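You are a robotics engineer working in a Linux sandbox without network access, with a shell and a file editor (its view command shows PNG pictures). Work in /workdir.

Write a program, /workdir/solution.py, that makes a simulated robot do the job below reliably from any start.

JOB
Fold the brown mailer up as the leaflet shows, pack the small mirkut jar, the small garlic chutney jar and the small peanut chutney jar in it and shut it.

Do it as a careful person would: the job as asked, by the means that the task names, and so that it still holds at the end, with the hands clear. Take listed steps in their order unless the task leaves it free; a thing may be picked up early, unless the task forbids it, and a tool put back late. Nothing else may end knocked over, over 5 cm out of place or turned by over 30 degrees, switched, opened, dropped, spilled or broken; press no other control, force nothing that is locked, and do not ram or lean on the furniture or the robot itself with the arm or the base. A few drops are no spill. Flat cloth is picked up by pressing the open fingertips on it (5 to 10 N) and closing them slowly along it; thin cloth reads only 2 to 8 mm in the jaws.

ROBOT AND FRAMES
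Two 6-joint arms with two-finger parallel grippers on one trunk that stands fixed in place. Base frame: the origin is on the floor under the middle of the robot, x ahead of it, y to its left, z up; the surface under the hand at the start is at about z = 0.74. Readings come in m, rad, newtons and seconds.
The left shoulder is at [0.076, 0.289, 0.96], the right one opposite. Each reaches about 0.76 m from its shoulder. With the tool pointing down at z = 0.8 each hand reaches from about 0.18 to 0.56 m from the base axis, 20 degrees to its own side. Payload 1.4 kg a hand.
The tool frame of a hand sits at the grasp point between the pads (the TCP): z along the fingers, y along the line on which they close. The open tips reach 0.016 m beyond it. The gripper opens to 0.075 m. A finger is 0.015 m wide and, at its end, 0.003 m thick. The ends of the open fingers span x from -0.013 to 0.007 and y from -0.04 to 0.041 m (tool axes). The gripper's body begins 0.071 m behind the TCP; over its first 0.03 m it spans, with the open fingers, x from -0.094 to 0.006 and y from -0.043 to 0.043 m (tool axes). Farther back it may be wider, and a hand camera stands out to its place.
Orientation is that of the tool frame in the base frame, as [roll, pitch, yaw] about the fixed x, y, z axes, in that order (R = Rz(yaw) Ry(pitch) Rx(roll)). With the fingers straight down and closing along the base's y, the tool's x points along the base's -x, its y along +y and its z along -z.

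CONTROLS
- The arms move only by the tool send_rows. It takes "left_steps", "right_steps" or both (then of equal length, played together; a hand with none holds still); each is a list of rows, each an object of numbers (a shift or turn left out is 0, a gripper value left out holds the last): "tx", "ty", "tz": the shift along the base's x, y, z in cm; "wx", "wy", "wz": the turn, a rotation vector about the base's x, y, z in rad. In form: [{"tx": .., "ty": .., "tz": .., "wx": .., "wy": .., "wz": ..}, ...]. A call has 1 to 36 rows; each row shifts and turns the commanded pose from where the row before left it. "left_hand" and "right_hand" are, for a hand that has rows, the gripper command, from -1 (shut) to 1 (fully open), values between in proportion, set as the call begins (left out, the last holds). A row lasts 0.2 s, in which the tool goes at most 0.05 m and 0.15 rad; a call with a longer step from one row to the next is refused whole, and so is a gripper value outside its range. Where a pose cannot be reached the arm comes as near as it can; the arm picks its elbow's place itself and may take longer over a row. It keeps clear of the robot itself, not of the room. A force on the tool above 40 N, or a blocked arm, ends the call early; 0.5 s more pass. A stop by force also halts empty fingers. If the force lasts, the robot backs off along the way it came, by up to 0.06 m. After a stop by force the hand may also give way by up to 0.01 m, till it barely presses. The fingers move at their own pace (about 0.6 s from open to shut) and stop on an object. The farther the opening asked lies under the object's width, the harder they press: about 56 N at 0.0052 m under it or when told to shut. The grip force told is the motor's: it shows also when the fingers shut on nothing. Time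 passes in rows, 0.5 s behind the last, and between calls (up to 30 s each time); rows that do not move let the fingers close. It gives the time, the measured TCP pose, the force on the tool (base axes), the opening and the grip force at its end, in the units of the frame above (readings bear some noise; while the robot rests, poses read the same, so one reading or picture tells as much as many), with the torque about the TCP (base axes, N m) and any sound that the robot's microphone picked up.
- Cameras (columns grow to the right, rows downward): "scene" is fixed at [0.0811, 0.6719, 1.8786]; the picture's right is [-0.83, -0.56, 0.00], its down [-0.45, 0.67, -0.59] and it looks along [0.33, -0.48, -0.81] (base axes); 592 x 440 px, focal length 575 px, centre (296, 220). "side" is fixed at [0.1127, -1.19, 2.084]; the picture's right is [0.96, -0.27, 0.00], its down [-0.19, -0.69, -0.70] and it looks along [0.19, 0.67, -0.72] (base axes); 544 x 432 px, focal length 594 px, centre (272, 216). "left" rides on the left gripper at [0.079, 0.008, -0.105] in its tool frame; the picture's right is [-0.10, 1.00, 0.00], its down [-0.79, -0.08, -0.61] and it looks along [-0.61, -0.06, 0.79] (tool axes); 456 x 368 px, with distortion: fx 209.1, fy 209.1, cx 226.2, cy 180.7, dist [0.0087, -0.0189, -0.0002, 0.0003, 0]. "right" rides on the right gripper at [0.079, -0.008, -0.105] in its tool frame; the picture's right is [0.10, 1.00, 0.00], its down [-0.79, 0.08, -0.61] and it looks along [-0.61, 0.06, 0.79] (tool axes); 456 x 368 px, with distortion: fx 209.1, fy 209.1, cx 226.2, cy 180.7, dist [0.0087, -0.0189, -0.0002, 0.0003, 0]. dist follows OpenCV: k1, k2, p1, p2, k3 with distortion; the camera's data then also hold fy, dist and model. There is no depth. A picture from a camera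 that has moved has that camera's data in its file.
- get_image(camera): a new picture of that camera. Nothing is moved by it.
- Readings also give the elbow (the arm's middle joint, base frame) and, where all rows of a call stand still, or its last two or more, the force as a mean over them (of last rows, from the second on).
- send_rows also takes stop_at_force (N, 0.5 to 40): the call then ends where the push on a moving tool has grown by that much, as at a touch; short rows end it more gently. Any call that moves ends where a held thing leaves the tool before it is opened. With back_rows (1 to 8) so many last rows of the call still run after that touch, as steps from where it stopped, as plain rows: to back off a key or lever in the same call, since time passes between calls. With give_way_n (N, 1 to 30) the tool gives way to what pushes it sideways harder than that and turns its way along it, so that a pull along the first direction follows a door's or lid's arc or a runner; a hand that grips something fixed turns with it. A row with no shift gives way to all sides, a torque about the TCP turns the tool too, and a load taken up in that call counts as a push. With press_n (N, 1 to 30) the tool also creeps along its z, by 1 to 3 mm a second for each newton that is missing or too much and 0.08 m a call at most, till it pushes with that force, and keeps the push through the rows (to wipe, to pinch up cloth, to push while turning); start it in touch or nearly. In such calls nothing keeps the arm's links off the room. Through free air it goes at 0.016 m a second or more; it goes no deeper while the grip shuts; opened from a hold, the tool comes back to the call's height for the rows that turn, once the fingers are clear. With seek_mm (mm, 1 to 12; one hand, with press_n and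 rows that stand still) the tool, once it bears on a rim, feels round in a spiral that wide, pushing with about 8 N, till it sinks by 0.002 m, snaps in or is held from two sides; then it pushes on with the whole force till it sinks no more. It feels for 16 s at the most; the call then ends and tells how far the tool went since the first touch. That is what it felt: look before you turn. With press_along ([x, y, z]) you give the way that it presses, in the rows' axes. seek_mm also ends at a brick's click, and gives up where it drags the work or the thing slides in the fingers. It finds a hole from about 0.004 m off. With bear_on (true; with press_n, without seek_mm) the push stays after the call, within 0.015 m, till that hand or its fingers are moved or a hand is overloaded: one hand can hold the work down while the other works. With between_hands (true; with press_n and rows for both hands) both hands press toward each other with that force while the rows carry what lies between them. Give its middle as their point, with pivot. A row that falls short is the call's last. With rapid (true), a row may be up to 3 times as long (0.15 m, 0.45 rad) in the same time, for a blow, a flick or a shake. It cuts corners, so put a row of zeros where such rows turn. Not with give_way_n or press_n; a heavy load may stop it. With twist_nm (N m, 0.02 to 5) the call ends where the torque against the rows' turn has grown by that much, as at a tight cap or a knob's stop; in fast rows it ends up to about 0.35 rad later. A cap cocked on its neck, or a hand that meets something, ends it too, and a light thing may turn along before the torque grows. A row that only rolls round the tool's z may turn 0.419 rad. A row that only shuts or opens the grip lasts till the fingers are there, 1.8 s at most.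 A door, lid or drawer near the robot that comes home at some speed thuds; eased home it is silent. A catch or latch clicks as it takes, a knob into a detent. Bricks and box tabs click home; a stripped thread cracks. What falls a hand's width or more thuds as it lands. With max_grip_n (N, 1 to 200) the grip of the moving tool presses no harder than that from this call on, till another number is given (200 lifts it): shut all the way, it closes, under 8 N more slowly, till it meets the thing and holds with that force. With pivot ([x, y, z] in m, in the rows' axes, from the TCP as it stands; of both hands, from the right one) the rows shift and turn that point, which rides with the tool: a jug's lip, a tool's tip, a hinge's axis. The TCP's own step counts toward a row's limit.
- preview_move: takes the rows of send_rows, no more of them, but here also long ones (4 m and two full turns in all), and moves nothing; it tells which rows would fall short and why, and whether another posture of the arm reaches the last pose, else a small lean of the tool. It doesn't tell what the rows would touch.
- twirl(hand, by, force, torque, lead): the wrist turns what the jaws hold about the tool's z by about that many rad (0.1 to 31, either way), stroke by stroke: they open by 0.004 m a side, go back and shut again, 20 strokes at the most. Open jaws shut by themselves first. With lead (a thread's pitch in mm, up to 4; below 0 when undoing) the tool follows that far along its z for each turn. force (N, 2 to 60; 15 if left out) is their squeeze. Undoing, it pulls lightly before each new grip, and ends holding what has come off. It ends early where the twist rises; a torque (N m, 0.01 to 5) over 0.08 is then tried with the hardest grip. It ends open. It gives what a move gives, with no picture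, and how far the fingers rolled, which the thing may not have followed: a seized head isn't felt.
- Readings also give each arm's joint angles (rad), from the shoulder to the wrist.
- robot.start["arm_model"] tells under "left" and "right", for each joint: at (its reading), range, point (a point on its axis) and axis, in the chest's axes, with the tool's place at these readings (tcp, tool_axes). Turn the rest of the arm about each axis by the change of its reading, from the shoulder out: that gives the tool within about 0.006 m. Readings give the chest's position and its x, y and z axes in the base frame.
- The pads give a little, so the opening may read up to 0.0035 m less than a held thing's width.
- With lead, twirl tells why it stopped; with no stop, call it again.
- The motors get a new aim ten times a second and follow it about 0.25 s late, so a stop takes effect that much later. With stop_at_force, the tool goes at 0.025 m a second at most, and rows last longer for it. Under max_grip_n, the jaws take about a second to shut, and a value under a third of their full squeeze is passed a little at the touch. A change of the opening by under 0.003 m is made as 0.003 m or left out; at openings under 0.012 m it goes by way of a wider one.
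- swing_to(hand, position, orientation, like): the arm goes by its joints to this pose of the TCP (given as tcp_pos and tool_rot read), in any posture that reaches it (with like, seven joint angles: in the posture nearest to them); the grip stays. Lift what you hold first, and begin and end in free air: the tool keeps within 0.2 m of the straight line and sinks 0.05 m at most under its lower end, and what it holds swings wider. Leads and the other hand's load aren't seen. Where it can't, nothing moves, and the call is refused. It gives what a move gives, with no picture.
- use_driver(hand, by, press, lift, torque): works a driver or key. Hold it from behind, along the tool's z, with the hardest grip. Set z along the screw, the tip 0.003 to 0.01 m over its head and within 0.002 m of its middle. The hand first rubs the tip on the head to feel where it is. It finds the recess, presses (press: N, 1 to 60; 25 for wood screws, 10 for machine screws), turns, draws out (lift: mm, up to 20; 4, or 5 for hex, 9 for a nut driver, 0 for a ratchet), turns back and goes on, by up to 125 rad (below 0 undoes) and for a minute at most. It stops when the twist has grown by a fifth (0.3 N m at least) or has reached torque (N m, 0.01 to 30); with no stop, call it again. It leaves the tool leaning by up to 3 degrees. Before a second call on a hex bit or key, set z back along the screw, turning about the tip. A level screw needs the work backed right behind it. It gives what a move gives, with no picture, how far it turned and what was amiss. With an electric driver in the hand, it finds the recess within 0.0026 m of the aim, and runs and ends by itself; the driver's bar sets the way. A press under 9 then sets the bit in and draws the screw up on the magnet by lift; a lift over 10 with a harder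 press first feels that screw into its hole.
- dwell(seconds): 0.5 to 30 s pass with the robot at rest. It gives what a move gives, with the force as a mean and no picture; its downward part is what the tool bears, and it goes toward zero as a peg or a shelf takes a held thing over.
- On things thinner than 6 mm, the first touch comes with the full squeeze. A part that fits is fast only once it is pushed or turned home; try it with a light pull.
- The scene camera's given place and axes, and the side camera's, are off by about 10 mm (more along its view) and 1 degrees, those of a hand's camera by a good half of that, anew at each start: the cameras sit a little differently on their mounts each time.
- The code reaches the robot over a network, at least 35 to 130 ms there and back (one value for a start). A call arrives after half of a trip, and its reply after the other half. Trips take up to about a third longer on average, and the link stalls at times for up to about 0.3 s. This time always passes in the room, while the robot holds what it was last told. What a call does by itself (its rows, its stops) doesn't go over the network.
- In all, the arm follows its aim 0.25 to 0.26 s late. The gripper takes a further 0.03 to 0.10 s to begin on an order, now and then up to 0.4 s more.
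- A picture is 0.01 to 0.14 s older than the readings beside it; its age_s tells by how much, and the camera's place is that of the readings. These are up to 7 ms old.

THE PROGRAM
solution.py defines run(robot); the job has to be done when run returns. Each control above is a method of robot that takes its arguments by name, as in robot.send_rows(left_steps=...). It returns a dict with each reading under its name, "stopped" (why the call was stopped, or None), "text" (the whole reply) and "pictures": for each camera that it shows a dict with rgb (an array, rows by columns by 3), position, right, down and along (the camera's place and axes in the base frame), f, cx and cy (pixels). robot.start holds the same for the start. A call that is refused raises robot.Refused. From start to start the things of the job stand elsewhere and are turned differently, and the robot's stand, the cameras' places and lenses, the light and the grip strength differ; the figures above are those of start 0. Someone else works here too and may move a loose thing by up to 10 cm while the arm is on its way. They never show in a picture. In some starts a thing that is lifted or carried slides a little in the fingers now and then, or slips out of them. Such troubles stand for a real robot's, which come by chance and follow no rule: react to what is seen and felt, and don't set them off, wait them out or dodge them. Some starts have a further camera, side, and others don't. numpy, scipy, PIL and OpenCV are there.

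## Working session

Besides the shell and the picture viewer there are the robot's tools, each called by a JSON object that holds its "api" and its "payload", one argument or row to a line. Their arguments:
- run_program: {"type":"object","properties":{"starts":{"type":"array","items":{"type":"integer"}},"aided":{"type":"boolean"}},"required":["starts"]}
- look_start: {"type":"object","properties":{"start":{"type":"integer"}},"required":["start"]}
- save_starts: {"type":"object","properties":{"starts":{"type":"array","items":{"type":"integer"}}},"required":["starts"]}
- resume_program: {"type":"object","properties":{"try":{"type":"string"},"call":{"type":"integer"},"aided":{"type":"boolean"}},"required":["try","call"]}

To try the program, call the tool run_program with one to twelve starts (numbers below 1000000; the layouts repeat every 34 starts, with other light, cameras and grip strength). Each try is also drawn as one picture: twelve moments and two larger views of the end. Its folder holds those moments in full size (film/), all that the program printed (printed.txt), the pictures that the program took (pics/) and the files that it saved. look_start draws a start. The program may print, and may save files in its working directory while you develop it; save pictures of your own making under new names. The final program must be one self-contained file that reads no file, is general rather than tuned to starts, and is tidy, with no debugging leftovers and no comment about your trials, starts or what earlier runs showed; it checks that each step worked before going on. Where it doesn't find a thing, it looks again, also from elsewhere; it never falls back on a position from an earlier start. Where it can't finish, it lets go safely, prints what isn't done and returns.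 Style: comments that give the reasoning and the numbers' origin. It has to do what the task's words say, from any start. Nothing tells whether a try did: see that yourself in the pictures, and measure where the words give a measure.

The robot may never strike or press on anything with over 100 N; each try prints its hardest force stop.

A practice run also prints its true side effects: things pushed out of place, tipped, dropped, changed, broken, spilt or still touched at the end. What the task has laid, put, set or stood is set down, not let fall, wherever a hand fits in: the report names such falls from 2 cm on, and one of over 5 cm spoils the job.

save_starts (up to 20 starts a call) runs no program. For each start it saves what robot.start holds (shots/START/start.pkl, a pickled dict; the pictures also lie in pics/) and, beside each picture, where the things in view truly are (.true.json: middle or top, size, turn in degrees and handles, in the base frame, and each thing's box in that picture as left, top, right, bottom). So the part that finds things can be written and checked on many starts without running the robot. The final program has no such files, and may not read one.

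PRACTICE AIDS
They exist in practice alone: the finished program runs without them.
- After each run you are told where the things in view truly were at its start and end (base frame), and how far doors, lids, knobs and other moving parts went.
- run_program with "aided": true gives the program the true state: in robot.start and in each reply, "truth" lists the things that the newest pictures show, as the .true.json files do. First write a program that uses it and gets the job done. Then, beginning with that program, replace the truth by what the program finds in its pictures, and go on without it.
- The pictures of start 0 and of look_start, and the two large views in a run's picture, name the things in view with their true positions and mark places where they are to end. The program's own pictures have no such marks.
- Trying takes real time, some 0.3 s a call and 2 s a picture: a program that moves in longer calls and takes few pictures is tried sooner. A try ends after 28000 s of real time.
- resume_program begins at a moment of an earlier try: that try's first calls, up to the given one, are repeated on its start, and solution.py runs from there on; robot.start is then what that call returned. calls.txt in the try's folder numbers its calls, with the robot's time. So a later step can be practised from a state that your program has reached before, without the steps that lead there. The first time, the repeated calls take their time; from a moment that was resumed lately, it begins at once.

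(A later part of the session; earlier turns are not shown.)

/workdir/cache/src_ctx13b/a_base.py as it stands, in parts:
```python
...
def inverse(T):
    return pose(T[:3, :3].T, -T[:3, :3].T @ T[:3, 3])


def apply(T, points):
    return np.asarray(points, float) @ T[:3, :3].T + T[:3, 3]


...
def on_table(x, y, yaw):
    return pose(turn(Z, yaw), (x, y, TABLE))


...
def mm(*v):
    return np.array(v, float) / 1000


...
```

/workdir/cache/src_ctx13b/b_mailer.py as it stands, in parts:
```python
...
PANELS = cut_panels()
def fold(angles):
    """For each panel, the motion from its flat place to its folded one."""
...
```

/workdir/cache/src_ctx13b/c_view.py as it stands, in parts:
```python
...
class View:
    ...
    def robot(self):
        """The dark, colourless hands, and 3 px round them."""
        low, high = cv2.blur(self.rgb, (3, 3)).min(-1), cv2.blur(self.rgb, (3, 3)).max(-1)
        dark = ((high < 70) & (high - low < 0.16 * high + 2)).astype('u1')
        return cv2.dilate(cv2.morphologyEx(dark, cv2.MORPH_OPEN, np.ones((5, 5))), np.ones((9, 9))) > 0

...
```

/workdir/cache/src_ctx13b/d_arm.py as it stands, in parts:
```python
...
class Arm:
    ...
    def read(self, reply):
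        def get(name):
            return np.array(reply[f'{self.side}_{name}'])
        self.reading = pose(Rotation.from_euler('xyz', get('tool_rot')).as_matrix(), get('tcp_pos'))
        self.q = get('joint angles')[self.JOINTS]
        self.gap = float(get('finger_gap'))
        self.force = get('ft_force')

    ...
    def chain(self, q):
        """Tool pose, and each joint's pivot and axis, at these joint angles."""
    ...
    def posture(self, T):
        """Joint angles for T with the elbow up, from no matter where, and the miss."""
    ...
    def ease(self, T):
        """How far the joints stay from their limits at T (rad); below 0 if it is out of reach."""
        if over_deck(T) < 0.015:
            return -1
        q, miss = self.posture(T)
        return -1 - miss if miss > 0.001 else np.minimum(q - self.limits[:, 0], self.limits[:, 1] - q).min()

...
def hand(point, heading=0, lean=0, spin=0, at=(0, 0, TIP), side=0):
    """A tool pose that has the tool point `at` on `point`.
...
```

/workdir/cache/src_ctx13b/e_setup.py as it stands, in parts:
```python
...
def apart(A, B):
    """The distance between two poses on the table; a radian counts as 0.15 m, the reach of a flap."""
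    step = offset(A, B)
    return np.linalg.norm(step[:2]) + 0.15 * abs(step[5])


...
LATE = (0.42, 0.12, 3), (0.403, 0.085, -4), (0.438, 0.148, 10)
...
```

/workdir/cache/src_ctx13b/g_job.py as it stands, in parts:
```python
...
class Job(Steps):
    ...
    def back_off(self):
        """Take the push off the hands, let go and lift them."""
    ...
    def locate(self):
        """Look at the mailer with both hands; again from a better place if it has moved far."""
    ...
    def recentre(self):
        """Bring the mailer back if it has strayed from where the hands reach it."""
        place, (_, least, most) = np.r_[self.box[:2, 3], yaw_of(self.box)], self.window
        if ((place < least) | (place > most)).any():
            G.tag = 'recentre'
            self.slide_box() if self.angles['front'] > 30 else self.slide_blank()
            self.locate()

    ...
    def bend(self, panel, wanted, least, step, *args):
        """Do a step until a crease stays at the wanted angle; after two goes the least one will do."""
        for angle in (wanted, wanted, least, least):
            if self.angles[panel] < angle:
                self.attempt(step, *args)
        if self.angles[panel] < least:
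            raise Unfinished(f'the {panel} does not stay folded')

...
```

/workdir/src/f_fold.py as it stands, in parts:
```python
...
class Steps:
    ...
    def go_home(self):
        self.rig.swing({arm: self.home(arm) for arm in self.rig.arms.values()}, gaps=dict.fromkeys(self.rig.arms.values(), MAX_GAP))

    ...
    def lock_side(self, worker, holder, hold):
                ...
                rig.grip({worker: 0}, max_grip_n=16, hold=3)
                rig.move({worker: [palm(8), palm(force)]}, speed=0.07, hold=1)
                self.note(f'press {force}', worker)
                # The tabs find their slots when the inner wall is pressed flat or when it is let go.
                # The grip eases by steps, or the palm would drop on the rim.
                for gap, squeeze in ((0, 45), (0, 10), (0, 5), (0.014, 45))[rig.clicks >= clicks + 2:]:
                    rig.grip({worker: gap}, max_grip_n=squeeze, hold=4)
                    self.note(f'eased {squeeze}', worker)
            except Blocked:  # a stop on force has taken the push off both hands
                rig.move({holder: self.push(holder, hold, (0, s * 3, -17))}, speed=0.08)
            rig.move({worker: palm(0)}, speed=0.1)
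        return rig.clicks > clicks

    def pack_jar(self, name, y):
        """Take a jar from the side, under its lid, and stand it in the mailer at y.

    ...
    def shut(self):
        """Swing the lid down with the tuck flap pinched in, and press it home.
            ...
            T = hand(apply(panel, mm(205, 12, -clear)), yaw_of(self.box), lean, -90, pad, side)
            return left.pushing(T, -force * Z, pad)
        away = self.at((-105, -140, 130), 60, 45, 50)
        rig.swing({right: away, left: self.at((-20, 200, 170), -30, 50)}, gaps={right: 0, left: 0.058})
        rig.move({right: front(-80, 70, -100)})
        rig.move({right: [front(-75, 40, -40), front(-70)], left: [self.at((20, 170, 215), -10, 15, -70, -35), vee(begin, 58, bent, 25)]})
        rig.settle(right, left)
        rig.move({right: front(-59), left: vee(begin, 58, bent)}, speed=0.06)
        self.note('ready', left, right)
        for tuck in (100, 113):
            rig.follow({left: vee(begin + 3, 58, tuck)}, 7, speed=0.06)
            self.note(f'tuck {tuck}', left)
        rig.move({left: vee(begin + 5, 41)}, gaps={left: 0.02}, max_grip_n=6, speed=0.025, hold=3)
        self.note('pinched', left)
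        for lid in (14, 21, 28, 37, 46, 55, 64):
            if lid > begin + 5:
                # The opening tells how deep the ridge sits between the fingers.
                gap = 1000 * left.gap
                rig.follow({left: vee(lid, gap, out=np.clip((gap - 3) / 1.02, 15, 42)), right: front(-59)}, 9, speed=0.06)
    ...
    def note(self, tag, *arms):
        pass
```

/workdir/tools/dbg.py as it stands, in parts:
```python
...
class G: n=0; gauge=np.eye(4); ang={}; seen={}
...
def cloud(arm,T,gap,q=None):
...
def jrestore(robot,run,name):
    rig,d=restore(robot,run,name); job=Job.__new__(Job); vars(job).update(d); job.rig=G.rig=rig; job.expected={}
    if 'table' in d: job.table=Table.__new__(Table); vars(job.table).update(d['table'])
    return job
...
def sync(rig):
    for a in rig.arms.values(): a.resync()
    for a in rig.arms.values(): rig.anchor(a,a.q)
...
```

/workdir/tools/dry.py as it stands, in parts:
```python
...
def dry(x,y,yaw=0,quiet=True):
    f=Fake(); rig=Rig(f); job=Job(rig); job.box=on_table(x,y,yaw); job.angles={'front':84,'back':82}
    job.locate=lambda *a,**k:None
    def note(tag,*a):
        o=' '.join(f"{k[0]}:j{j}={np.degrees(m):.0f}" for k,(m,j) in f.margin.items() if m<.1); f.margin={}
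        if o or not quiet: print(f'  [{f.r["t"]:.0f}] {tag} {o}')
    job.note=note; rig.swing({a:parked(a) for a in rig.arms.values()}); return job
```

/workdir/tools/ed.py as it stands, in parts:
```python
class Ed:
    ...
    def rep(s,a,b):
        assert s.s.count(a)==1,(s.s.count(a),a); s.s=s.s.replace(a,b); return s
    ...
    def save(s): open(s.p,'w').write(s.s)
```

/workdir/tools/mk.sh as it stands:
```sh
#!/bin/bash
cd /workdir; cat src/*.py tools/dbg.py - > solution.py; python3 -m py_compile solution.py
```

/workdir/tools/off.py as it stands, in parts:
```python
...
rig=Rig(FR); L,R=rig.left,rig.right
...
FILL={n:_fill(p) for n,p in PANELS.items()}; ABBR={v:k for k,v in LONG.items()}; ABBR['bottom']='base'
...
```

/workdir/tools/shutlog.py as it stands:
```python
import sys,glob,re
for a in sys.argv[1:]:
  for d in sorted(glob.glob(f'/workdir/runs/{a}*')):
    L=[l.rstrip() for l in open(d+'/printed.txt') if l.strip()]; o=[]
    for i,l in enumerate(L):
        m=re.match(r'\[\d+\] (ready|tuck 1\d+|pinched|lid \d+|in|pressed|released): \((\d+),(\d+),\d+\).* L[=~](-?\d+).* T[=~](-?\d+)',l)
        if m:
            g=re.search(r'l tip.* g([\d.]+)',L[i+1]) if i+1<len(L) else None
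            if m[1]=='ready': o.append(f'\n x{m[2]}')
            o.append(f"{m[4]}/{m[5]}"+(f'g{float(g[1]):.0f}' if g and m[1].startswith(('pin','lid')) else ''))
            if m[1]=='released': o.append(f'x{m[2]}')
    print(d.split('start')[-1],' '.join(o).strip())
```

```bash
cd /workdir && cat tools/dryall.py; cat tools/dry.py | head -50; sed -n 135,300p src/d_arm.py
```

```text
"dry run of all steps home to home; checks swings against the card"
exec(open('/workdir/tools/dry.py').read())
import sys
_sw=Rig.swing
def swing(self,goals,*a,**k):
    q0={arm:arm.command_q for arm in goals}; g0={arm:arm.gap for arm in goals}; o=_sw(self,goals,*a,**k); job=G.job
    if job is None: return o
    fr=fold(job.angles); W={n:apply(job.box@fr[n],F) for n,F in FILL.items()}; best={}
    for arm in goals:
        for t in np.linspace(0,1,13):
            q=q0[arm]+(arm.command_q-q0[arm])*t; tr=cKDTree(cloud(arm,arm.chain(q)[0],max(arm.gap,g0[arm] if t<.3 else 0),q))
            for n,P in W.items():
                d=tr.query(P,distance_upper_bound=.02)[0].min()
                if d<1: best[arm.side[0]+'-'+ABBR[n]]=min(best.get(arm.side[0]+'-'+ABBR[n],(1e9,)),(round(d*1e3),round(t,1)))
    if best: print('   SWING',G.tag,{k:(int(a),float(b)) for k,(a,b) in best.items()})
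    return o
Rig.swing=swing
def dryall(x,y,yaw,only=None):
    G.job=None; G.dry=1; job=dry(x,y,yaw); G.job=job; rig=job.rig; l,r=rig.left,rig.right; job.angles=dict.fromkeys(PANELS,0); G.tag='start'; job.go_home()
    job.find_jar=lambda n:np.array([.45,-.27,.788]); rig_=job.rig; rig_.look=lambda c:None; rig_.robot.held=.003; globals()['fit_jar']=lambda v,n,t:t
    for tag,f,A in (('raise front',job.raise_front,dict(F=55,B=20)),('set front',job.set_front,dict(F=85,lfe=-12,rfe=-12)),('raise back',job.raise_back,dict(B=88,L=5,F=72,lbe=-14,rbe=-14)),
      ('rbe',lambda:job.fold_back_ear(r,l),dict(rbe=82,B=75)),('rfe',lambda:job.fold_front_ear(r,l),dict(rfe=82,F=84)),('lbe',lambda:job.fold_back_ear(l,r),dict(lbe=82,B=72)),('lfe',lambda:job.fold_front_ear(l,r),dict(lfe=82)),
      ('rlift',lambda:job.lift_side(r,l),dict(rO=48,rT=8,rI=10)),('nudge',job.square_up,dict(B=87)),('rside',lambda:job.fold_side(r,l),dict(rO=90,rT=90,rI=90,F=89,B=88,rfe=90,rbe=90)),('llift',lambda:job.lift_side(l,r),dict(lO=48,lT=8,lI=10)),('lside',lambda:job.fold_side(l,r),dict(lO=90,lT=90,lI=90,lfe=90,lbe=90)),
      ('x',lambda:0,dict(rO=52,rT=36,rI=72)),('rretry',lambda:job.fold_side(r,l),dict(rT=50,rI=10)),('rretry2',lambda:job.fold_side(r,l),dict(rO=90,rT=90,rI=90,lO=52,lT=36,lI=72)),('lretry',lambda:job.fold_side(l,r),dict(lO=90,lT=90,lI=90)),('jar',lambda:(setattr(rig.robot,'held',.043),job.pack_jar('a',48)),{}),('jar3',lambda:job.pack_jar('a',-48),{}),('tuck',lambda:(setattr(rig.robot,'held',.003),job.fold_tuck()),dict(T=45,L=3)),('tuck2',job.fold_tuck,dict(T=72)),('rw',lambda:job.fold_wing(r,l),dict(rW=95)),('lw',lambda:job.fold_wing(l,r),dict(lW=95)),('shut',job.shut,dict(L=90,T=90))):
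        if only is None or tag in only:
            G.tag=tag; print(tag,end=': ' if 0 else '\n')
            try: f()
            except Unfinished as e: print('   FAIL',e); [a.resync() for a in(l,r)]
        job.angles.update({LONG[k]:v for k,v in A.items()})
        if only is None or tag in only: G.tag=tag+' home'; job.go_home()
    print('time',rig.reply['t'])
if __name__=='__main__' and len(sys.argv)>3: dryall(*map(float,sys.argv[1:4]),sys.argv[4].split(',') if len(sys.argv)>4 else None)
"kinematic dry run: job=dry(x,y,yaw); then call steps. Reports MISS/CLOSE/DECK/LOW and joint margins"
exec(open('/workdir/tools/off.py').read())
import os; os.makedirs('/tmp/dry',exist_ok=True); os.chdir('/tmp/dry')
class Fake:
    Refused=RuntimeError
    def __init__(s): s.start=FR.start; s.r={k:v for k,v in s.start.items() if k not in('pictures','arm_model')}; s.r['stopped']=None; s.k=Rig(FR); s.margin={}
    def send_rows(s,**kw):
        s.r=dict(s.r); s.r.pop('heard',None)
        for sd,a in s.k.arms.items():
            for st in kw.get(sd+'_steps',[]):
                d=np.array([st[k] for k in('tx','ty','tz','wx','wy','wz')])/[100,100,100,1,1,1]
                assert np.linalg.norm(d[:3])<=.0501 and np.linalg.norm(d[3:])<=.1501,d
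                a.command=nudged(a.command,d); a.command_q,m=a.solve(a.command,a.command_q,a.limits)
                g=np.minimum(a.command_q-a.limits[:,0],a.limits[:,1]-a.command_q); s.margin[sd]=min(s.margin.get(sd,(9,0)),(g.min(),g.argmin()+1))
            s.r[sd+'_tcp_pos']=a.command[:3,3]; s.r[sd+'_tool_rot']=Rotation.from_matrix(a.command[:3,:3]).as_euler('xyz'); s.r[sd+'_joint angles']=np.insert(a.command_q,2,0)
            if sd+'_hand' in kw: s.r[sd+'_finger_gap']=max(getattr(s,'held',.003),(kw[sd+'_hand']+1)/2*MAX_GAP)
        s.r['t']+=.5+.2*max(len(kw.get(k,[])) for k in('left_steps','right_steps')); return s.r
    def preview_move(s,**kw):
        for sd,a in s.k.arms.items():
            T=a.command
            for st in kw.get(sd+'_steps',[]):
                T=nudged(T,np.array([st[k] for k in('tx','ty','tz','wx','wy','wz')])/[100,100,100,1,1,1])
                if over_deck(T)<.012: print('   SHORT',sd,round(over_deck(T)*1e3)); return {'text':'would fall short'}
        return {'text':''}
    def swing_to(s,hand,position,orientation,like):
        a=s.k.arms[hand]; a.command=pose(Rotation.from_euler('xyz',orientation).as_matrix(),position); a.command_q=np.delete(like,2); print('   swing_to'); return s.send_rows(**{hand+'_steps':[dict.fromkeys(('tx','ty','tz','wx','wy','wz'),0)]})
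    def dwell(s,seconds): s.r=dict(s.r,t=s.r['t']+seconds); return s.r
def dry(x,y,yaw=0,quiet=True):
    f=Fake(); rig=Rig(f); job=Job(rig); job.box=on_table(x,y,yaw); job.angles={'front':84,'back':82}
    job.locate=lambda *a,**k:None
    def note(tag,*a):
        o=' '.join(f"{k[0]}:j{j}={np.degrees(m):.0f}" for k,(m,j) in f.margin.items() if m<.1); f.margin={}
        if o or not quiet: print(f'  [{f.r["t"]:.0f}] {tag} {o}')
    job.note=note; rig.swing({a:parked(a) for a in rig.arms.values()}); return job
    def effort(self):
        """The force that the fingertips exert, as the joints' give shows it."""
        return self.load + self.force_for(self.lag)

    def joints_for(self, T, q):
        """The joints' command near q that truly gives T, and the miss if T is out of reach."""
        offsets = self.errors[:6]
        q, miss = self.solve(inverse(self.foot(self.errors)) @ T, q + offsets, self.limits + offsets[:, None] + [0.02, -0.02])
        return q - offsets, miss

    def spared(self, q, care):
        """The command q, with more room to the joints' limits and the deck the greater the care (0 to 2)."""
        limits = self.limits + (0.01 + 0.04 * care) * np.array([1, -1])
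        q = np.clip(q, *limits.T)
        return self.solve(off_deck(self.chain(q)[0], 0.008 + 0.011 * care), q, limits)[0] if care else q

    def sweep(self, T, first, last, n):
        """Commands (pose and joint angles) that lead from T and `first` to `last` in n even steps."""
        slip = offset(T, self.chain(first)[0])  # after a stop, the two differ by the model's error
        return [(nudged(self.chain(q)[0], slip * (1 - k / n)), q) for k, q in enumerate(np.linspace(first, last, n + 1))]

    def posture(self, T):
        """Joint angles for T with the elbow up, from no matter where, and the miss."""
        reach = T[:3, 3] - 0.2 * T[:3, 2] - self.pivots[0]
        tries = []
        for roll in (0, 1.5, -1.5):
            q = np.array([-np.arctan2(reach[1], reach[0]) * -self.axes[0, 2], 0.8, 1.5, 0.5, np.pi / 2, roll])
            tries.append(self.joints_for(T, q))
            if tries[-1][1] < 1e-4:
                break
        return min(tries, key=lambda t: t[1])

    def ease(self, T):
        """How far the joints stay from their limits at T (rad); below 0 if it is out of reach."""
        if over_deck(T) < 0.015:
            return -1
        q, miss = self.posture(T)
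        return -1 - miss if miss > 0.001 else np.minimum(q - self.limits[:, 0], self.limits[:, 1] - q).min()

    def bearing(self, point):
        """The heading from the arm's foot to a point."""
        return np.degrees(np.arctan2(*(point - self.pivots[0])[1::-1]))

    def pushing(self, T, force, at=(0, 0, TIP)):
        """The pose to aim for so that the tool, held up at T, pushes with this force at its point `at`."""
        q, _ = self.posture(T)
        lead = self.levers(q, at) @ np.asarray(force, float) / self.STIFFNESS
        # An arm that trails its command by about 0.17 m counts as blocked.
        ahead = q + lead * 0.155 / max(0.155, np.linalg.norm(offset(self.chain(q + lead)[0], self.chain(q)[0])[:3]))
        return self.true(self.chain(ahead)[0], ahead) @ inverse(self.true(self.chain(q)[0], q)) @ T

    def calibrate(self):
        """Fit the errors to the camera poses sighted so far; returns the largest miss at the fingertips."""
        # Expected sizes: 2 degrees a joint; 20 mm and 1 degree at the foot.
        expected = np.r_[[0.035] * 6, [0.02] * 3, 0.015, 0.015, 0.03]

        def misses(errors):
            return np.concatenate([weight @ offset(seen, self.true(reading, q, errors) @ self.mount)
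                                   for reading, q, seen, weight in self.sightings] + [errors / expected])
        self.errors = least_squares(misses, self.errors, loss='soft_l1', f_scale=2, x_scale=1e-2, xtol=1e-4).x
        return max(np.linalg.norm(offset(seen @ inverse(self.mount), self.true(reading, q))[:3])
                   for reading, q, seen, _ in self.sightings)


def hand(point, heading=0, lean=0, spin=0, at=(0, 0, TIP), side=0):
    """A tool pose that has the tool point `at` on `point`.

    The fingers point down, swung by `side` to the left of `heading` and by `lean` toward it. With spin 0 the camera
    trails and the fingers close across the heading; spin turns the tool about its own
    axis, anticlockwise as seen from above.
    """
    R = turn(Z, heading) @ turn(Y, -lean) @ turn(X, side) @ turn(Z, spin) @ np.diag([-1.0, 1.0, -1.0])
    return pose(R, np.asarray(point, float) - R @ np.asarray(at, float))


def blend(A, B, t):
    return nudged(A, t * offset(B, A))


def rows(plans):
    """The rows of send_rows that lead from each planned command to the next."""
    def row(a, b):
        step = offset(b[0], a[0]) * [100, 100, 100, 1, 1, 1]
        return dict(zip(('tx', 'ty', 'tz', 'wx', 'wy', 'wz'), np.round(step, 6).tolist()))
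    return {arm.side + '_steps': list(map(row, plan, plan[1:])) for arm, plan in plans.items()}


class Rig:
    """The robot, moved and seen in true coordinates."""
    laden = False
    clicks = 0

    def __init__(self, robot):
        self.robot = robot
        self.arms = {side: Arm(side, robot.start) for side in ('left', 'right')}
        self.left, self.right = self.arms.values()
        self.fixed = {name: given_pose(picture) for name, picture in robot.start['pictures'].items()
                      if name not in self.arms}
        self.reply = robot.start
        self.casts = {}

    def look(self, camera):
        picture = self.robot.get_image(camera=camera)['pictures'][camera]
        casts = self.casts.setdefault(camera, [])
        if len(casts) < 5:  # the first pictures show much of the table and the card
            casts.append(colour_cast(picture))
        T = self.fixed[camera] if camera in self.fixed else self.arms[camera].tool @ self.arms[camera].mount
        return View(picture, T, np.median(casts, 0))

    def take(self, reply):
        self.reply = reply
        self.clicks += reply.get('heard', '').count('click')
        for arm in self.arms.values():
            arm.read(reply)

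    def move(self, paths, speed=0.15, hold=0, gaps=None, **options):
        """Lead each arm of `paths` through its poses, in step."""
        paths = {arm: [path] if isinstance(path, np.ndarray) else list(path) for arm, path in paths.items()}
        tracks = {arm: [arm.aim] for arm in paths}
        for k in range(max(1, *map(len, paths.values()))):
            legs = {arm: (tracks[arm][-1], path[k] if k < len(path) else tracks[arm][-1])
                    for arm, path in paths.items()}
            spans = np.array([offset(b, a) for a, b in legs.values()])
            # A row may turn 0.15 rad; slow moves also turn more slowly.
            n = max(np.linalg.norm(spans[:, :3], axis=1).max() / (speed * ROW),
                    np.linalg.norm(spans[:, 3:], axis=1).max() / min(0.135, 0.05 + speed))
            n = max(1, int(np.ceil(n - 0.01)))
            for arm, (a, b) in legs.items():
                tracks[arm] += [blend(a, b, (i + 1) / n) for i in range(n)]
        joints, leads = {}, {}
        for arm, track in tracks.items():
            q, joints[arm] = arm.command_q - arm.lead, []
            for T in track[1:]:
                q, miss = arm.joints_for(T, q)
                if miss > 0.02:
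                    raise Blocked('a place is out of reach')
                leads[arm] = arm.levers(q) @ arm.load / arm.STIFFNESS
                joints[arm].append(q + leads[arm])
        plans = self.plan(joints, 0.049)
        if plans is None:
            raise Blocked('an arm would meet the robot')
        for arm in paths:
            arm.lead = leads[arm]
        self.play(plans, hold, gaps or {}, options)

    def swing(self, goals, speed=0.25, hold=0, gaps=None):
        """Take each arm to its pose by turning its joints evenly; for free air only."""
        joints = {}
        for arm, T in goals.items():
            q, miss = arm.posture(T)
            if miss > 0.02:
                raise Blocked('a place is out of reach')
            joints[arm] = [q]
        plans = self.plan(joints, min(0.049, speed * ROW))
        for arm in goals:
            arm.load, arm.lead = np.zeros(3), np.zeros(6)
        if plans is None:  # leave the way to the robot
            for arm in goals:
                self.anchor(arm, arm.spared(joints[arm][0], 2))
            plans = {arm: [(arm.command, arm.command_q)] * 2 for arm in goals}
        self.play(plans, hold, gaps or {}, {})
        for arm in goals:
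            if arm.lost:
                self.anchor(arm, arm.command_q)

    def anchor(self, arm, q):
```

```bash
cd /workdir && cat > tools/winshut.py <<'E'
exec(open('/workdir/tools/dry.py').read())
import sys,io,contextlib,multiprocessing as mp
G.dry=1
def one(b):
    o=''
    for A in (dict(lid=3,tuck=72),dict(lid=51,tuck=58)):
        s=io.StringIO()
        with contextlib.redirect_stdout(s):
            G.job=None; job=dry(*b); job.angles=dict.fromkeys(PANELS,0)|dict(back=90,front=90)|A; job.rig.robot.held=.033
            try: job.go_home(); job.shut()
            except Blocked as e: print('BLOCKED')
        o+=' | '+' '.join(s.getvalue().split())[:150]
    return f'{b[0]:.3f} {b[1]:.2f} {b[2]:3.0f}'+o
with mp.Pool(2) as p: print('\n'.join(p.map(one,eval(sys.argv[1]))))
E
python3 tools/winshut.py "[(x,y,a) for x in (.39,.42,.44,.46,.48) for y,a in ((.085,-4),(.12,3),(.148,10))]"
```

```text
0.390 0.09  -4 | SHORT right 5 DECK 6 mm DECK 12 mm DECK 12 mm DECK 12 mm DECK 12 mm DECK 12 mm DECK 12 mm DECK 12 mm DECK 12 mm DECK 12 mm DECK 12 mm DECK 12 mm SHORT | SHORT right 5 DECK 7 mm DECK 12 mm DECK 12 mm DECK 12 mm DECK 12 mm DECK 12 mm SHORT right 9 DECK 8 mm SHORT right 8
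0.390 0.12   3 | DECK 14 mm DECK 18 mm DECK 18 mm DECK 18 mm DECK 18 mm DECK 18 mm DECK 18 mm DECK 18 mm DECK 18 mm DECK 18 mm DECK 18 mm DECK 18 mm DECK 16 mm DECK 16 | DECK 14 mm DECK 18 mm DECK 18 mm DECK 18 mm DECK 18 mm DECK 18 mm DECK 16 mm DECK 16 mm DECK 16 mm
0.390 0.15  10 |  | 
0.420 0.09  -4 | DECK 20 mm DECK 17 mm DECK 17 mm DECK 17 mm | DECK 20 mm DECK 17 mm DECK 17 mm DECK 17 mm
0.420 0.12   3 |  | 
0.420 0.15  10 |  | 
0.440 0.09  -4 |  | 
0.440 0.12   3 |  | 
0.440 0.15  10 |  | 
0.460 0.09  -4 |  | 
0.460 0.12   3 |  | 
0.460 0.15  10 |  | 
0.480 0.09  -4 | [13] ready l:j4=1 | [14] ready l:j4=5
0.480 0.12   3 |  | 
0.480 0.15  10 |  | 
```

```bash
cd /workdir && python3 - <<'E'
exec(open('/workdir/tools/ed.py').read())
Ed('src/f_fold.py').rep("""        self.note('ready', left, right)
        for tuck in (100, 113):""","""        self.note('ready', left, right)
        begin = min(begin, 42)  # a lid that has sprung back is held up, so that the flap's end passes over the wall
        for tuck in (100, 113):""").save()
Ed('src/g_job.py').rep("""        if ((place < least) | (place > most)).any():
""","""        # A half-shut lid is in the way of the hand, and the last step has 40 mm more reach than the others.
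        if ((place < least) | (place > most)).any() and not (self.window is LATE and self.angles['lid'] > 25):
""").rep("""            except Blocked:
                failed.append(grip)
                self.back_off()
            place = locate(guesses)
""","""            except Blocked:
                failed.append(grip)
                self.back_off()
            before, place = place, locate(guesses)
            if apart(place, way[-1]) > apart(before, way[-1]) + 0.005:
                failed.append(grip)
""").save()
E
sed -n '/^def jrestore/,/^def whole/p' tools/dbg.py; sed -n '/^def whole/,/^$/p' tools/dbg.py
tools/mk.sh <<'E'
def run(robot):
    job=jrestore(robot,'083_start45','shut'); sync(job.rig); job.locate()
    job.bend('lid',83,83,job.shut)
E
```

```text
def jrestore(robot,run,name):
    rig,d=restore(robot,run,name); job=Job.__new__(Job); vars(job).update(d); job.rig=G.rig=rig; job.expected={}
    if 'table' in d: job.table=Table.__new__(Table); vars(job.table).update(d['table'])
    return job
def ang(rig,*k): a=true_angles(rig); return ' '.join(f"{n}={a[LONG[n]]:.1f}" for n in k if LONG[n] in a)

def _nj(self,name,seen):
    if f'small {name} jar' in G.seen: print('   jar err',(seen-apply(G.gauge,np.array(G.seen[f'small {name} jar']['centre'])+[0,0,.022]))*1e3)
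Job.note_jar=_nj
_jc=Job.calibrate
def _jc2(self):
    o=_jc(self); print('cal',[(len(a.sightings),round(float(a.worst)*1e3,1)) for a in self.rig.arms.values()]); G.seen and regauge(self.rig,self.box); G.views=o; return o
Job.calibrate=_jc2
_ft,_fm=fit_tray,fit_mailer
def fit_tray(views,T):
    T=_ft(views,T)
    if T is None: print('   tray None err 999')
    elif 'jar tray' in G.seen: print('   tray',T[:2,3]*1e3,round(yaw_of(T)),'err',err(T,true_tray()))
    return T
_fo=Job.fit_outline
def _fo2(self,views,g):
    T=_fo(self,views,g)
    if G.seen: print('   mailer',T[:2,3]*1e3,round(yaw_of(T)),'err',err(T,true_box(G.rig)))
    return T
Job.fit_outline=_fo2
_look=Rig.look
class Tap:
    def __init__(s,rig): s.rig,s.r=rig,rig.robot
    def get_image(s,camera):
        p=s.p=s.r.get_image(camera=camera)
        if 'truth' in p:
            s.rig.reply['truth']=p['truth']
            for t in p['truth']: G.seen[t['name']]=t
        return p
def look(self,camera):
    tap=self.robot=Tap(self)
    try: v=_look(self,camera)
    finally: self.robot=tap.r
    picture=tap.p['pictures'][camera]; G.pics=getattr(G,'pics',{})|{camera:picture}
    G.looks=getattr(G,'looks',0)+1; pickle.dump((picture,v.T,dict(G.seen),G.gauge),open(f'look_{G.looks:03d}_{camera}.pkl','wb')); return v
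Rig.look=look
_att=Job.attempt
def attempt(self,step,*a):
    n=step.__name__+''.join('_'+getattr(x,'side',x)[0] for x in a[:1]); G.cnt=getattr(G,'cnt',{}); G.cnt[n]=G.cnt.get(n,0)+1
    jmark(self,n+(str(G.cnt[n]) if G.cnt[n]>1 else '')); return _att(self,step,*a)
Job.attempt=attempt
def whole(job,parts=None):
def whole(job,parts=None):
    import traceback
    try:
        if parts is None: job.do()
        for p in parts or (): getattr(job,p)()
        print('DONE')
    except Exception as e:
        traceback.print_exc(file=open('tb.txt','w')); print('FAILED',repr(e),traceback.extract_tb(e.__traceback__)[-1][1:3])
    print('\n'*1900)
def _after(name,f):
    g=getattr(Job,name)
    def h(self,*a):
        o=g(self,*a); f(self); return o
    setattr(Job,name,h)
_after('make_room',lambda job:cv2.imwrite('free.png',(job.table.free*255).astype('u1').T[::-1,::-1]))
_after('pack',lambda job:(jars(job),setattr(G,'hide',TRAY)))
_after('close_up',lambda job:(jars(job),jmark(job,'closed')))
def jars(job):
    if not G.seen: return
    b=inverse(true_box(job.rig))@G.gauge
    print('   jars',[(apply(b,t['centre'])*1e3,t.get('tilt')) for k,t in G.seen.items() if k.endswith(' jar') and 'small' in k])
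```

```bash
cd /workdir && sed -i "s/not (self.window is LATE and/not (self.window == LATE and/" src/g_job.py && tools/mk.sh <<'E'
def run(robot):
    job=jrestore(robot,'083_start45','shut2' if robot.start['t']>T_SPLIT else 'shut'); sync(job.rig); job.locate()
    job.bend('lid',83,83,job.shut); print('\n'*1900)
T_SPLIT=0
E
grep -n "^1106\|^1155\|^ *1106\|^ *1155" runs/083_start45/calls.txt | cut -c1-100
```

```text
1106:1106 1079.9 s get_image
1155:1155 1125.6 s get_image
```

```bash
cd /workdir && tools/mk.sh <<'E'
def run(robot):
    job=jrestore(robot,'083_start45','shut2' if robot.start['t']>1100 else 'shut'); sync(job.rig); job.locate()
    job.bend('lid',83,83,job.shut); print('\n'*1900)
E
echo built
```

```text
built
```

{"api": "resume_program", "payload": {
  "try": "083_start45",
  "call": 1106,
  "aided": true
}}

```text
start 45: the program ran to its end; ended at 1126 s after 53 calls; force stops 0; side effects: gift tray was pushed out of place; picture: runs/084_start45/film.png
truly, at the start (base frame, m): brown mailer middle [0.494, 0.239, 0.741], turned -79.0 degrees; small mirkut jar middle [0.415, -0.104, 0.766], turned -149.0 degrees; brown mailer inside top [0.498, 0.239, 0.743], turned -79.0 degrees; small garlic chutney jar middle [0.43, -0.185, 0.766], turned -149.0 degrees; small peanut chutney jar middle [0.445, -0.265, 0.766], turned -149.0 degrees; jar tray middle [0.43, -0.185, 0.747], turned -79.0 degrees; brown mailer right front ear middle [0.429, 0.105, 0.741], turned to -0.0 degrees (shut 90.0, open 0.0); brown mailer front wall middle [0.406, 0.222, 0.741], turned to 0.0 degrees (shut 90.0, open 0.0); brown mailer right outer wall middle [0.518, 0.109, 0.741], turned to -0.0 degrees (shut 90.0, open 0.0); brown mailer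 left front ear middle [0.385, 0.341, 0.741], turned to -0.0 degrees (shut 90.0, open 0.0); brown mailer right wall top middle [0.525, 0.073, 0.741], turned to 0.0 degrees (shut 90.0, open 0.0); brown mailer right inner wall middle [0.531, 0.037, 0.741], turned to 0.0 degrees (shut 90.0, open 0.0); brown mailer left outer wall middle [0.47, 0.369, 0.741], turned to -0.0 degrees (shut 90.0, open 0.0); brown mailer right back ear middle [0.603, 0.137, 0.741], turned to 0.0 degrees (shut 90.0, open 0.0); brown mailer back wall middle [0.582, 0.255, 0.741], turned to -0.0 degrees (shut 90.0, open 0.0); brown mailer left wall top middle [0.463, 0.405, 0.741], turned to 0.0 degrees (shut 90.0, open 0.0)
truly, at the end (base frame, m): brown mailer middle [0.443, 0.124, 0.741], turned -87.0 degrees; small mirkut jar middle [0.442, 0.172, 0.765], turned -98.0 degrees; brown mailer inside top [0.447, 0.124, 0.743], turned -87.0 degrees; small garlic chutney jar middle [0.443, 0.121, 0.765], turned -85.0 degrees; small peanut chutney jar middle [0.444, 0.074, 0.765], turned -77.0 degrees; brown mailer right wall top middle [0.448, 0.029, 0.809], turned to 90.0 degrees (shut 90.0, open 0.0); brown mailer left wall top middle [0.438, 0.219, 0.809], turned to 84.7 degrees (shut 90.0, open 0.0); brown mailer right front ear middle [0.416, 0.028, 0.774], turned to 89.5 degrees (shut 90.0, open 0.0); brown mailer left front ear middle [0.406, 0.218, 0.774], turned to 89.5 degrees (shut 90.0, open 0.0); brown mailer right lid wing middle [0.448, 0.04, 0.782], turned to 97.1 degrees (shut 90.0, open 0.0); brown mailer left lid wing middle [0.44, 0.208, 0.782], turned to 97.7 degrees (shut 90.0, open 0.0); brown mailer right outer wall middle [0.448, 0.026, 0.775], turned to 89.6 degrees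 (shut 90.0, open 0.0); brown mailer right inner wall middle [0.447, 0.033, 0.776], turned to 89.4 degrees (shut 90.0, open 0.0); brown mailer left outer wall middle [0.438, 0.223, 0.775], turned to 89.6 degrees (shut 90.0, open 0.0); brown mailer left inner wall middle [0.438, 0.215, 0.776], turned to 94.6 degrees (shut 90.0, open 0.0); brown mailer lid middle [0.443, 0.124, 0.806], turned to 91.3 degrees (shut 90.0, open 0.0)
truly, parts that move: brown mailer right front ear turns from 90 (shut) to 0 (open) degrees: -0 at the start, -32.5 to 144.2 on the way, 89.5 at the end; brown mailer front wall turns from 90 (shut) to 0 (open) degrees: 0 at the start, 0 to 148.2 on the way, 89.3 at the end; brown mailer right outer wall turns from 90 (shut) to 0 (open) degrees: -0 at the start, -0 to 90.4 on the way, 89.6 at the end; brown mailer left front ear turns from 90 (shut) to 0 (open) degrees: -0 at the start, -32.5 to 144.6 on the way, 89.5 at the end; brown mailer right wall top turns from 90 (shut) to 0 (open) degrees: 0 at the start, 0 to 98.5 on the way, 90 at the end; brown mailer right inner wall turns from 90 (shut) to 0 (open) degrees: 0 at the start, 0 to 109.9 on the way, 89.4 at the end; brown mailer left outer wall turns from 90 (shut) to 0 (open) degrees: -0 at the start, -0 to 90.4 on the way, 89.6 at the end; brown mailer right back ear turns from 90 (shut) to 0 (open) degrees: 0 at the start, -24.4 to 143.9 on the way, 89.5 at the end
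24,0) y3 t0 F=89 B~90 rfe=90 lfe=90 rbe~90 lbe~90 rO=90 rT=90 rI=89 lO~90 lT=85 lI~95 L=71 rW=97 lW=98 T=103
    l tip[-44.3  10.6  88. ] lag[-18.4   9.  -16.8][2. 5. 1.] E[-1.3  0.9 -1.9] g57.9
[1116] pressed: (443,124,0) y3 t0 F=89 B~90 rfe=90 lfe=90 rbe~90 lbe~90 rO=90 rT=90 rI=89 lO~90 lT=85 lI~95 L=91 rW=97 lW=98 T=88
    l tip[-59.7  16.6  64.9] lag[-26.8  13.8 -20. ][3. 6. 1.] E[-1.3  0.3 -5.8] g57.6
[1122] released: (443,124,0) y3 t0 F=89 B~90 rfe=90 lfe=90 rbe~90 lbe~90 rO=90 rT=90 rI~89 lO=90 lT=85 lI=95 L=91 rW~97 lW=98 T=88
LOC [1126] shut: (431,129,4) lT85>90 lI95>90 L91 T88>110
```

{"api": "resume_program", "payload": {
  "try": "083_start45",
  "call": 1155,
  "aided": true
}}

```text
start 45: the program crashed; ended at 1251 s after 126 calls; force stops 0; side effects: gift tray was pushed out of place; picture: runs/085_start45/film.png
truly, at the start (base frame, m): brown mailer middle [0.494, 0.239, 0.741], turned -79.0 degrees; small mirkut jar middle [0.415, -0.104, 0.766], turned -149.0 degrees; brown mailer inside top [0.498, 0.239, 0.743], turned -79.0 degrees; small garlic chutney jar middle [0.43, -0.185, 0.766], turned -149.0 degrees; small peanut chutney jar middle [0.445, -0.265, 0.766], turned -149.0 degrees; jar tray middle [0.43, -0.185, 0.747], turned -79.0 degrees; brown mailer right front ear middle [0.429, 0.105, 0.741], turned to -0.0 degrees (shut 90.0, open 0.0); brown mailer front wall middle [0.406, 0.222, 0.741], turned to 0.0 degrees (shut 90.0, open 0.0); brown mailer right outer wall middle [0.518, 0.109, 0.741], turned to -0.0 degrees (shut 90.0, open 0.0); brown mailer left front ear middle [0.385, 0.341, 0.741], turned to -0.0 degrees (shut 90.0, open 0.0); brown mailer right wall top middle [0.525, 0.073, 0.741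], turned to 0.0 degrees (shut 90.0, open 0.0); brown mailer right inner wall middle [0.531, 0.037, 0.741], turned to 0.0 degrees (shut 90.0, open 0.0); brown mailer left outer wall middle [0.47, 0.369, 0.741], turned to -0.0 degrees (shut 90.0, open 0.0); brown mailer right back ear middle [0.603, 0.137, 0.741], turned to 0.0 degrees (shut 90.0, open 0.0); brown mailer back wall middle [0.582, 0.255, 0.741], turned to -0.0 degrees (shut 90.0, open 0.0); brown mailer left wall top middle [0.463, 0.405, 0.741], turned to 0.0 degrees (shut 90.0, open 0.0)
truly, at the end (base frame, m): brown mailer middle [0.524, 0.119, 0.741], turned -106.0 degrees; small mirkut jar middle [0.535, 0.166, 0.765], turned -118.0 degrees; brown mailer inside top [0.527, 0.118, 0.743], turned -106.0 degrees; small garlic chutney jar middle [0.513, 0.119, 0.765], turned -103.0 degrees; small peanut chutney jar middle [0.501, 0.07, 0.765], turned -97.0 degrees; brown mailer tuck flap middle [0.464, 0.136, 0.859], turned to 58.2 degrees (shut 90.0, open 0.0); brown mailer right lid wing middle [0.496, 0.039, 0.82], turned to 97.0 degrees (shut 90.0, open 0.0); brown mailer left lid wing middle [0.543, 0.2, 0.82], turned to 97.6 degrees (shut 90.0, open 0.0); brown mailer right wall top middle [0.497, 0.027, 0.809], turned to 90.0 degrees (shut 90.0, open 0.0); brown mailer left wall top middle [0.55, 0.21, 0.809], turned to 84.7 degrees (shut 90.0, open 0.0); brown mailer lid middle [0.533, 0.116, 0.84], turned to 53.9 degrees (shut 90.0, open 0.0); brown mailer right outer wall middle [0.496, 0.024, 0.775], turned to 89.6 degrees (shut 90.0, open 0.0); brown mailer left inner wall middle [0.549, 0.206, 0.776], turned to 94.6 degrees (shut 90.0, open 0.0); brown mailer left outer wall middle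 [0.551, 0.213, 0.775], turned to 89.6 degrees (shut 90.0, open 0.0); brown mailer front wall middle [0.47, 0.134, 0.775], turned to 90.9 degrees (shut 90.0, open 0.0); brown mailer back wall middle [0.577, 0.103, 0.775], turned to 91.1 degrees (shut 90.0, open 0.0)
truly, parts that move: brown mailer right front ear turns from 90 (shut) to 0 (open) degrees: -0 at the start, -0 to -0 on the way, -0 at the end; brown mailer front wall turns from 90 (shut) to 0 (open) degrees: 0 at the start, 0 to 91.2 on the way, 90.9 at the end; brown mailer right outer wall turns from 90 (shut) to 0 (open) degrees: -0 at the start, -0 to 89.6 on the way, 89.6 at the end; brown mailer left front ear turns from 90 (shut) to 0 (open) degrees: -0 at the start, -0 to -0 on the way, -0 at the end; brown mailer right wall top turns from 90 (shut) to 0 (open) degrees: 0 at the start, 0 to 90 on the way, 90 at the end; brown mailer right inner wall turns from 90 (shut) to 0 (open) degrees: 0 at the start, 0 to 89.4 on the way, 89.4 at the end; brown mailer left outer wall turns from 90 (shut) to 0 (open) degrees: -0 at the start, -0 to 89.6 on the way, 89.6 at the end; brown mailer right back ear turns from 90 (shut) to 0 (open) degrees: 0 at the start, 0 to 0 on the way, 0 at the end
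123,0) y-11 t0 F=91 B~91 rfe~90 lfe~90 rbe~90 lbe~90 rO=90 rT=90 rI=89 lO=90 lT=85 lI=95 L=59 rW=97 lW=98 T=82
    l tip[-23.3  10.5 128.6] lag[ 3.3  1.5 -0.8][ 1. -1.  0.] E[ 2.  -0.8 -1.7] g58.6
[1214] tuck 113: (516,120,0) y-14 t0 F=91 B~91 rfe~90 lfe~90 rbe~90 lbe~90 rO=90 rT=90 rI=89 lO=90 lT=85 lI=95 L=62 rW=97 lW=98 T=80
    l tip[-14.3   9.4 122.5] lag[2.2 2.6 0.7][ 1. -1.  1.] E[ 1.4  0.2 -0.7] g58.6
[1216] pinched: (521,119,0) y-16 t0 F=91 B~91 rfe~90 lfe~90 rbe~90 lbe~90 rO=90 rT=90 rI=89 lO=90 lT=85 lI=95 L=63 rW=97 lW=98 T=80
    l tip[-20.4  11.6 115.4] lag[-1.   0.4  1.2][ 0. -0.  0.] E[ 0.7  0.1 -0.2] g34.9
[1217] lid 55: (524,119,0) y-16 t0 F=91 B~91 rfe~90 lfe~90 rbe~90 lbe~90 rO=90 rT=90 rI=89 lO=90 lT=85 lI=95 L=66 rW=97 lW=98 T=81
    l tip[-23.6  12.9 111.9] lag[-3.8 -0.9 -0.8][0. 1. 0.] E[-0.6  0.1  0.3] g20.5
    r tip[-66.9   3.8  30.2] lag[ 2.6 -0.9  0.6][ 0. -0. -0.] E[ 2.1  1.9 -1.5] g0.0
[1218] lid 64: (524,119,0) y-16 t0 F=91 B~91 rfe~90 lfe~90 rbe~90 lbe~90 rO=90 rT=90 rI=89 lO=90 lT=85 lI=95 L=67 rW=97 lW=98 T=73
    l tip[-29.5  13.2 111. ] lag[-6.7 -1.2 -6.3][-0.  2.  0.] E[-0.3 -0.8 -2.2] g20.2
    r tip[-64.5   2.5  30. ] lag[0.3 0.3 0.8][ 0. -0.  0.] E[ 1.6  1.8 -1.2] g0.0
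[1220] in: (524,119,0) y-16 t0 F=91 B~91 rfe~90 lfe~90 rbe~90 lbe~90 rO=90 rT=90 rI=89 lO=90 lT=85 lI=95 L=82 rW=97 lW=98 T=73
    l tip[-54.2  15.   79. ] lag[-7.2  0.9 -7.5][0. 2. 1.] E[-0.2 -0.2 -1.6] g58.2
[1224] pressed: (524,119,0) y-16 t0 F=91 B~91 rfe~90 lfe~90 rbe~90 lbe~90 rO=90 rT=90 rI=89 lO=90 lT=85 lI=95 L=86 rW=97 lW=98 T=49
    l tip[-56.6  15.   72. ] lag[-30.1   6.3 -31.2][2. 7. 1.] E[-0.9 -0.3 -8.8] g58.2
[1230] released: (524,119,0) y-16 t0 F=91 B~91 rfe~90 lfe~90 rbe~90 lbe~90 rO=90 rT=90 rI=89 lO=90 lT=85 lI=95 L=54 rW=97 lW=98 T=58
LOC [1232] shut: (512,125,-15) lT85>90 lI95>90 L54 rW97>105 T58
== shut4 call 1261
BLOCKED a place is out of reach
LOC [1251] shut: (512,125,-15) lT85>90 lI95>90 L54 rW97>106 T58
Traceback (most recent call last):
  File "solution.py", line 2507, in run
    job.bend('lid',83,83,job.shut); print('\n'*1900)
    ~~~~~~~~^^^^^^^^^^^^^^^^^^^^^^
  File "solution.py", line 2096, in bend
    raise Unfinished(f'the {panel} does not stay folded')
<run_path>.Unfinished: the lid does not stay folded
```

```bash
cd /workdir; python3 tools/shutlog.py 084 085; sed -n '/^class Steps/,/def raise_front/p' src/f_fold.py; sed -n '/def fold_wing/,/def on_tuck/p' src/f_fold.py
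```

```text
45 x440 2/66 6/100 4/109 11/115g36 11/115g36 13/115g36 32/114g28 43/115g26 51/115g20 56/114g20 66/105g20 71/103 91/88 91/88 x443
45 x451 51/59 58/82 61/82 61/83g31 63/81g19 66/73g19 82/73 87/48 53/58 x474 
 x474 52/64 59/78 62/78 63/79g30 63/75g22 68/73g21 82/73 86/49 54/58 x500 
 x500 51/67 59/82 62/80 63/80g35 66/81g20 67/73g20 82/73 86/49 54/58 x524
class Steps:
    """The steps of the job. Places are given in mm in the mailer's frame and follow from the die-cut.

    A crease springs back to about 0.6 of the sharpest bend that it has been held at, so
    each is bent well past 90 degrees, to about 145. Headings and leans are those at which
    the wrist keeps within its range and the hand clears the table, the card and the other hand.
    Each step sets `expected`, which is where the next look begins its search.
    """

    def __init__(self, rig):
        self.rig, self.box = rig, None
        self.angles = dict.fromkeys(PANELS, 0)  # as last seen
        self.expected = {}  # the angles that the steps since then should have changed

    def at(self, point, heading=0, lean=0, spin=0, side=0, at=(0, 0, 16)):
        """A tool pose as `hand` gives it, but in the mailer's frame and in mm."""
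        return self.box @ hand(mm(*point), heading, lean, spin, mm(*at), side)

    def push(self, arm, T, force, at=(0, 0, 16)):
        """The pose to aim for in order to push at T with this force, given in the mailer's axes."""
        return arm.pushing(T, self.box[:3, :3] @ np.array(force, float), mm(*at))

    def home(self, arm):
        """High over the box's front corner, from where the hand's camera sees all of it."""
        s = sign(arm)
        near = np.clip([*self.box[:2, 3], yaw_of(self.box)], (0.36, 0.02, -10), (0.47, 0.2, 20))
        return on_table(*near) @ hand(mm(-80, s * 125, 200), -s * 52, 25)

    def go_home(self):
        self.rig.swing({arm: self.home(arm) for arm in self.rig.arms.values()}, gaps=dict.fromkeys(self.rig.arms.values(), MAX_GAP))

    def shifted(self, T, x, y, z):
        return pose(p=self.box[:3, :3] @ mm(x, y, z)) @ T

    def hold_down(self, arm, hold, force):
        """Press the shut fingers of an arm that hovers over `hold` on the card there."""
        self.rig.move({arm: [raised(hold, 75), raised(hold, 14)]})
        self.rig.settle(arm, within=0.002)
        self.rig.move({arm: [hold, self.push(arm, hold, force)]}, speed=0.04)

    def hover(self, hold):
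        """Above the walls and clear of the upright lid."""
        return self.shifted(hold, -40, 0, 120)

    def let_go(self, arm, hold):
        self.rig.move({arm: [hold, raised(hold, 75), self.hover(hold)]})

    def hold_inside(self, arm, y=58):
        """On the bottom, across from the ear that is folded."""
        s = sign(arm)
        return self.at((10, s * y, 3), 0, 13, -s * 90, -s * 15)

    def hold_bottom(self, arm):
        """On the bottom, leaning away from the side wall that is rolled in."""
        s = sign(arm)
        return self.at((6, s * 47, 3), 0, 13, -s * 90, -s * 24)

    def hold_flap(self, arm):
        """On a side flap while that still lies flat, which leaves the inside free."""
        s = sign(arm)
        return self.at((-5, s * 160, 3), 0, 6, side=-s * 28)

    def raise_front(self):
    def fold_wing(self, worker, holder):
        """Push a wing of the upright lid round with one finger, then squeeze it flat on the lid.

        The squeeze bends it to about 172 degrees; after 1.5 s it stays at 95. Below 90 it would land on the side
        wall, above 100 on a jar.
        """
        rig, s, gap = self.rig, sign(worker), 70
        self.expected = {worker.side + ' wing': 96}

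        def wing(angle, heading, clear, out=40):
            c, sine = cs(angle)
            return self.at((57.7 - out * sine + clear * c, s * (87.7 + out * c + clear * sine), 122), -s * heading, 66,
                           at=(0, -s * gap / 2, 16))
        rig.swing({holder: raised(self.hold_side(holder), 50), worker: wing(0, 55, 0, 105)}, gaps={worker: gap / 1000})
        self.grip_side(holder)
        self.note('held', holder)
        rig.move({worker: wing(0, 55, 30, 85)}, speed=0.1)
        rig.settle(worker)
        rig.move({worker: wing(0, 55, 30, 35)}, speed=0.1)
        for step in ((20, 55, 8), (45, 55, 3), (70, 62, 1), (95, 68, 0), (120, 75, 0), (145, 78, 0)):
            rig.follow({worker: wing(*step)}, 7, speed=0.08)
        rig.settle(worker, most=7, within=0.004)
        self.note('pushed', worker)
        worker.load = np.zeros(3)
        rig.move({worker: self.at((53, s * 55, 122), -s * 78, 66)}, gaps={worker: 0}, max_grip_n=12, speed=0.04)
        for _ in range(3):
            if worker.gap > 0.014:
                rig.grip({worker: 0}, hold=1)
        rig.dwell(1.5)
        self.note('squeezed', worker)
        rig.move({worker: [wing(130, 78, 0), wing(100, 70, 6)]}, gaps={worker: gap / 1000}, speed=0.06)
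        rig.move({worker: [wing(70, 60, 10), wing(30, 55, 0, 100), self.at((-20, s * 200, 150), -s * 30, 50)]})
        self.leave_side(holder)

    def on_tuck(self, lid, tuck, gap, y, side, clear=0, out=34):
```

```bash
cd /workdir && cat > /tmp/s.py <<'E'
exec(open('/workdir/tools/dry.py').read())
job=dry(.44,.12,3); r=job.rig.right
fr=fold(dict(back=90,front=90,lid=55,tuck=60,**{s+' '+k:a for s in('left','right') for k,a in(('outer',90),('rim',90),('inner',90),('wing',97),('front ear',90),('back ear',90))}))
W=np.vstack([apply(fr[n],F) for n,F in FILL.items()]); tr=cKDTree(W); out=[]
for h,l,sp,y in product((85,95,105,115),(40,50,62),(0,90,-90,180),(-55,-35)):
    L=hand(mm(62,y,30),h,l,sp,mm(0,0,16))
    e=min(r.ease(on_table(*b)@L) for b in((.41,.09,-4),(.45,.14,10),(.46,.12,0),(.43,.15,-4)))
    if e<0.02: continue
    T=on_table(.44,.12,3)@L; q,_=r.posture(T); C=apply(inverse(on_table(.44,.12,3)),cloud(r,r.chain(q)[0],0,q))
    far=np.linalg.norm(C-mm(62,y,30),axis=1)>.06
    out.append((round(tr.query(C[far])[0].min()*1e3),round(e,2),round(C[:,2].min()*1e3),h,l,sp,y))
for o in sorted(out,reverse=True)[:14]: print(o)
E
python3 /tmp/s.py
```

```text
(4, np.float64(0.1), 27, 85, 62, -90, -55)
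(3, np.float64(0.11), -4, 95, 62, 0, -55)
(1, np.float64(0.59), -4, 85, 62, 0, -55)
(1, np.float64(0.45), 24, 85, 50, 0, -55)
(1, np.float64(0.36), 24, 85, 50, 0, -35)
(1, np.float64(0.02), -4, 95, 62, 0, -35)
(0, np.float64(0.61), -4, 85, 62, 0, -35)
(0, np.float64(0.02), 27, 85, 62, -90, -35)
```

```bash
cd /workdir && python3 - <<'E'
s=open('/tmp/s.py').read()
s=s.replace("product((85,95,105,115),(40,50,62),(0,90,-90,180),(-55,-35))","product((65,75,85),(40,48,56),(0,30,60,90,-30,-60,-90),(-50,-30))").replace("mm(62,y,30)","mm(66,y,52)")
open('/tmp/s.py','w').write(s)
E
python3 /tmp/s.py
```

```text
(12, np.float64(0.35), 48, 65, 40, -60, -50)
(12, np.float64(0.34), 47, 85, 40, 30, -50)
(10, np.float64(0.37), 47, 65, 40, -30, -50)
(10, np.float64(0.23), 47, 65, 40, -30, -30)
(9, np.float64(0.59), 46, 85, 48, 30, -50)
(9, np.float64(0.55), 47, 75, 56, -60, -50)
(8, np.float64(0.52), 33, 85, 56, 0, -50)
(8, np.float64(0.28), 48, 75, 48, -60, -50)
(8, np.float64(0.26), 46, 85, 48, 0, -50)
(8, np.float64(0.19), 47, 85, 40, 30, -30)
(7, np.float64(0.59), 47, 75, 40, 30, -50)
(7, np.float64(0.41), 46, 75, 48, -30, -50)
(7, np.float64(0.34), 50, 75, 48, -90, -50)
(7, np.float64(0.3), 46, 75, 48, -30, -30)
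```

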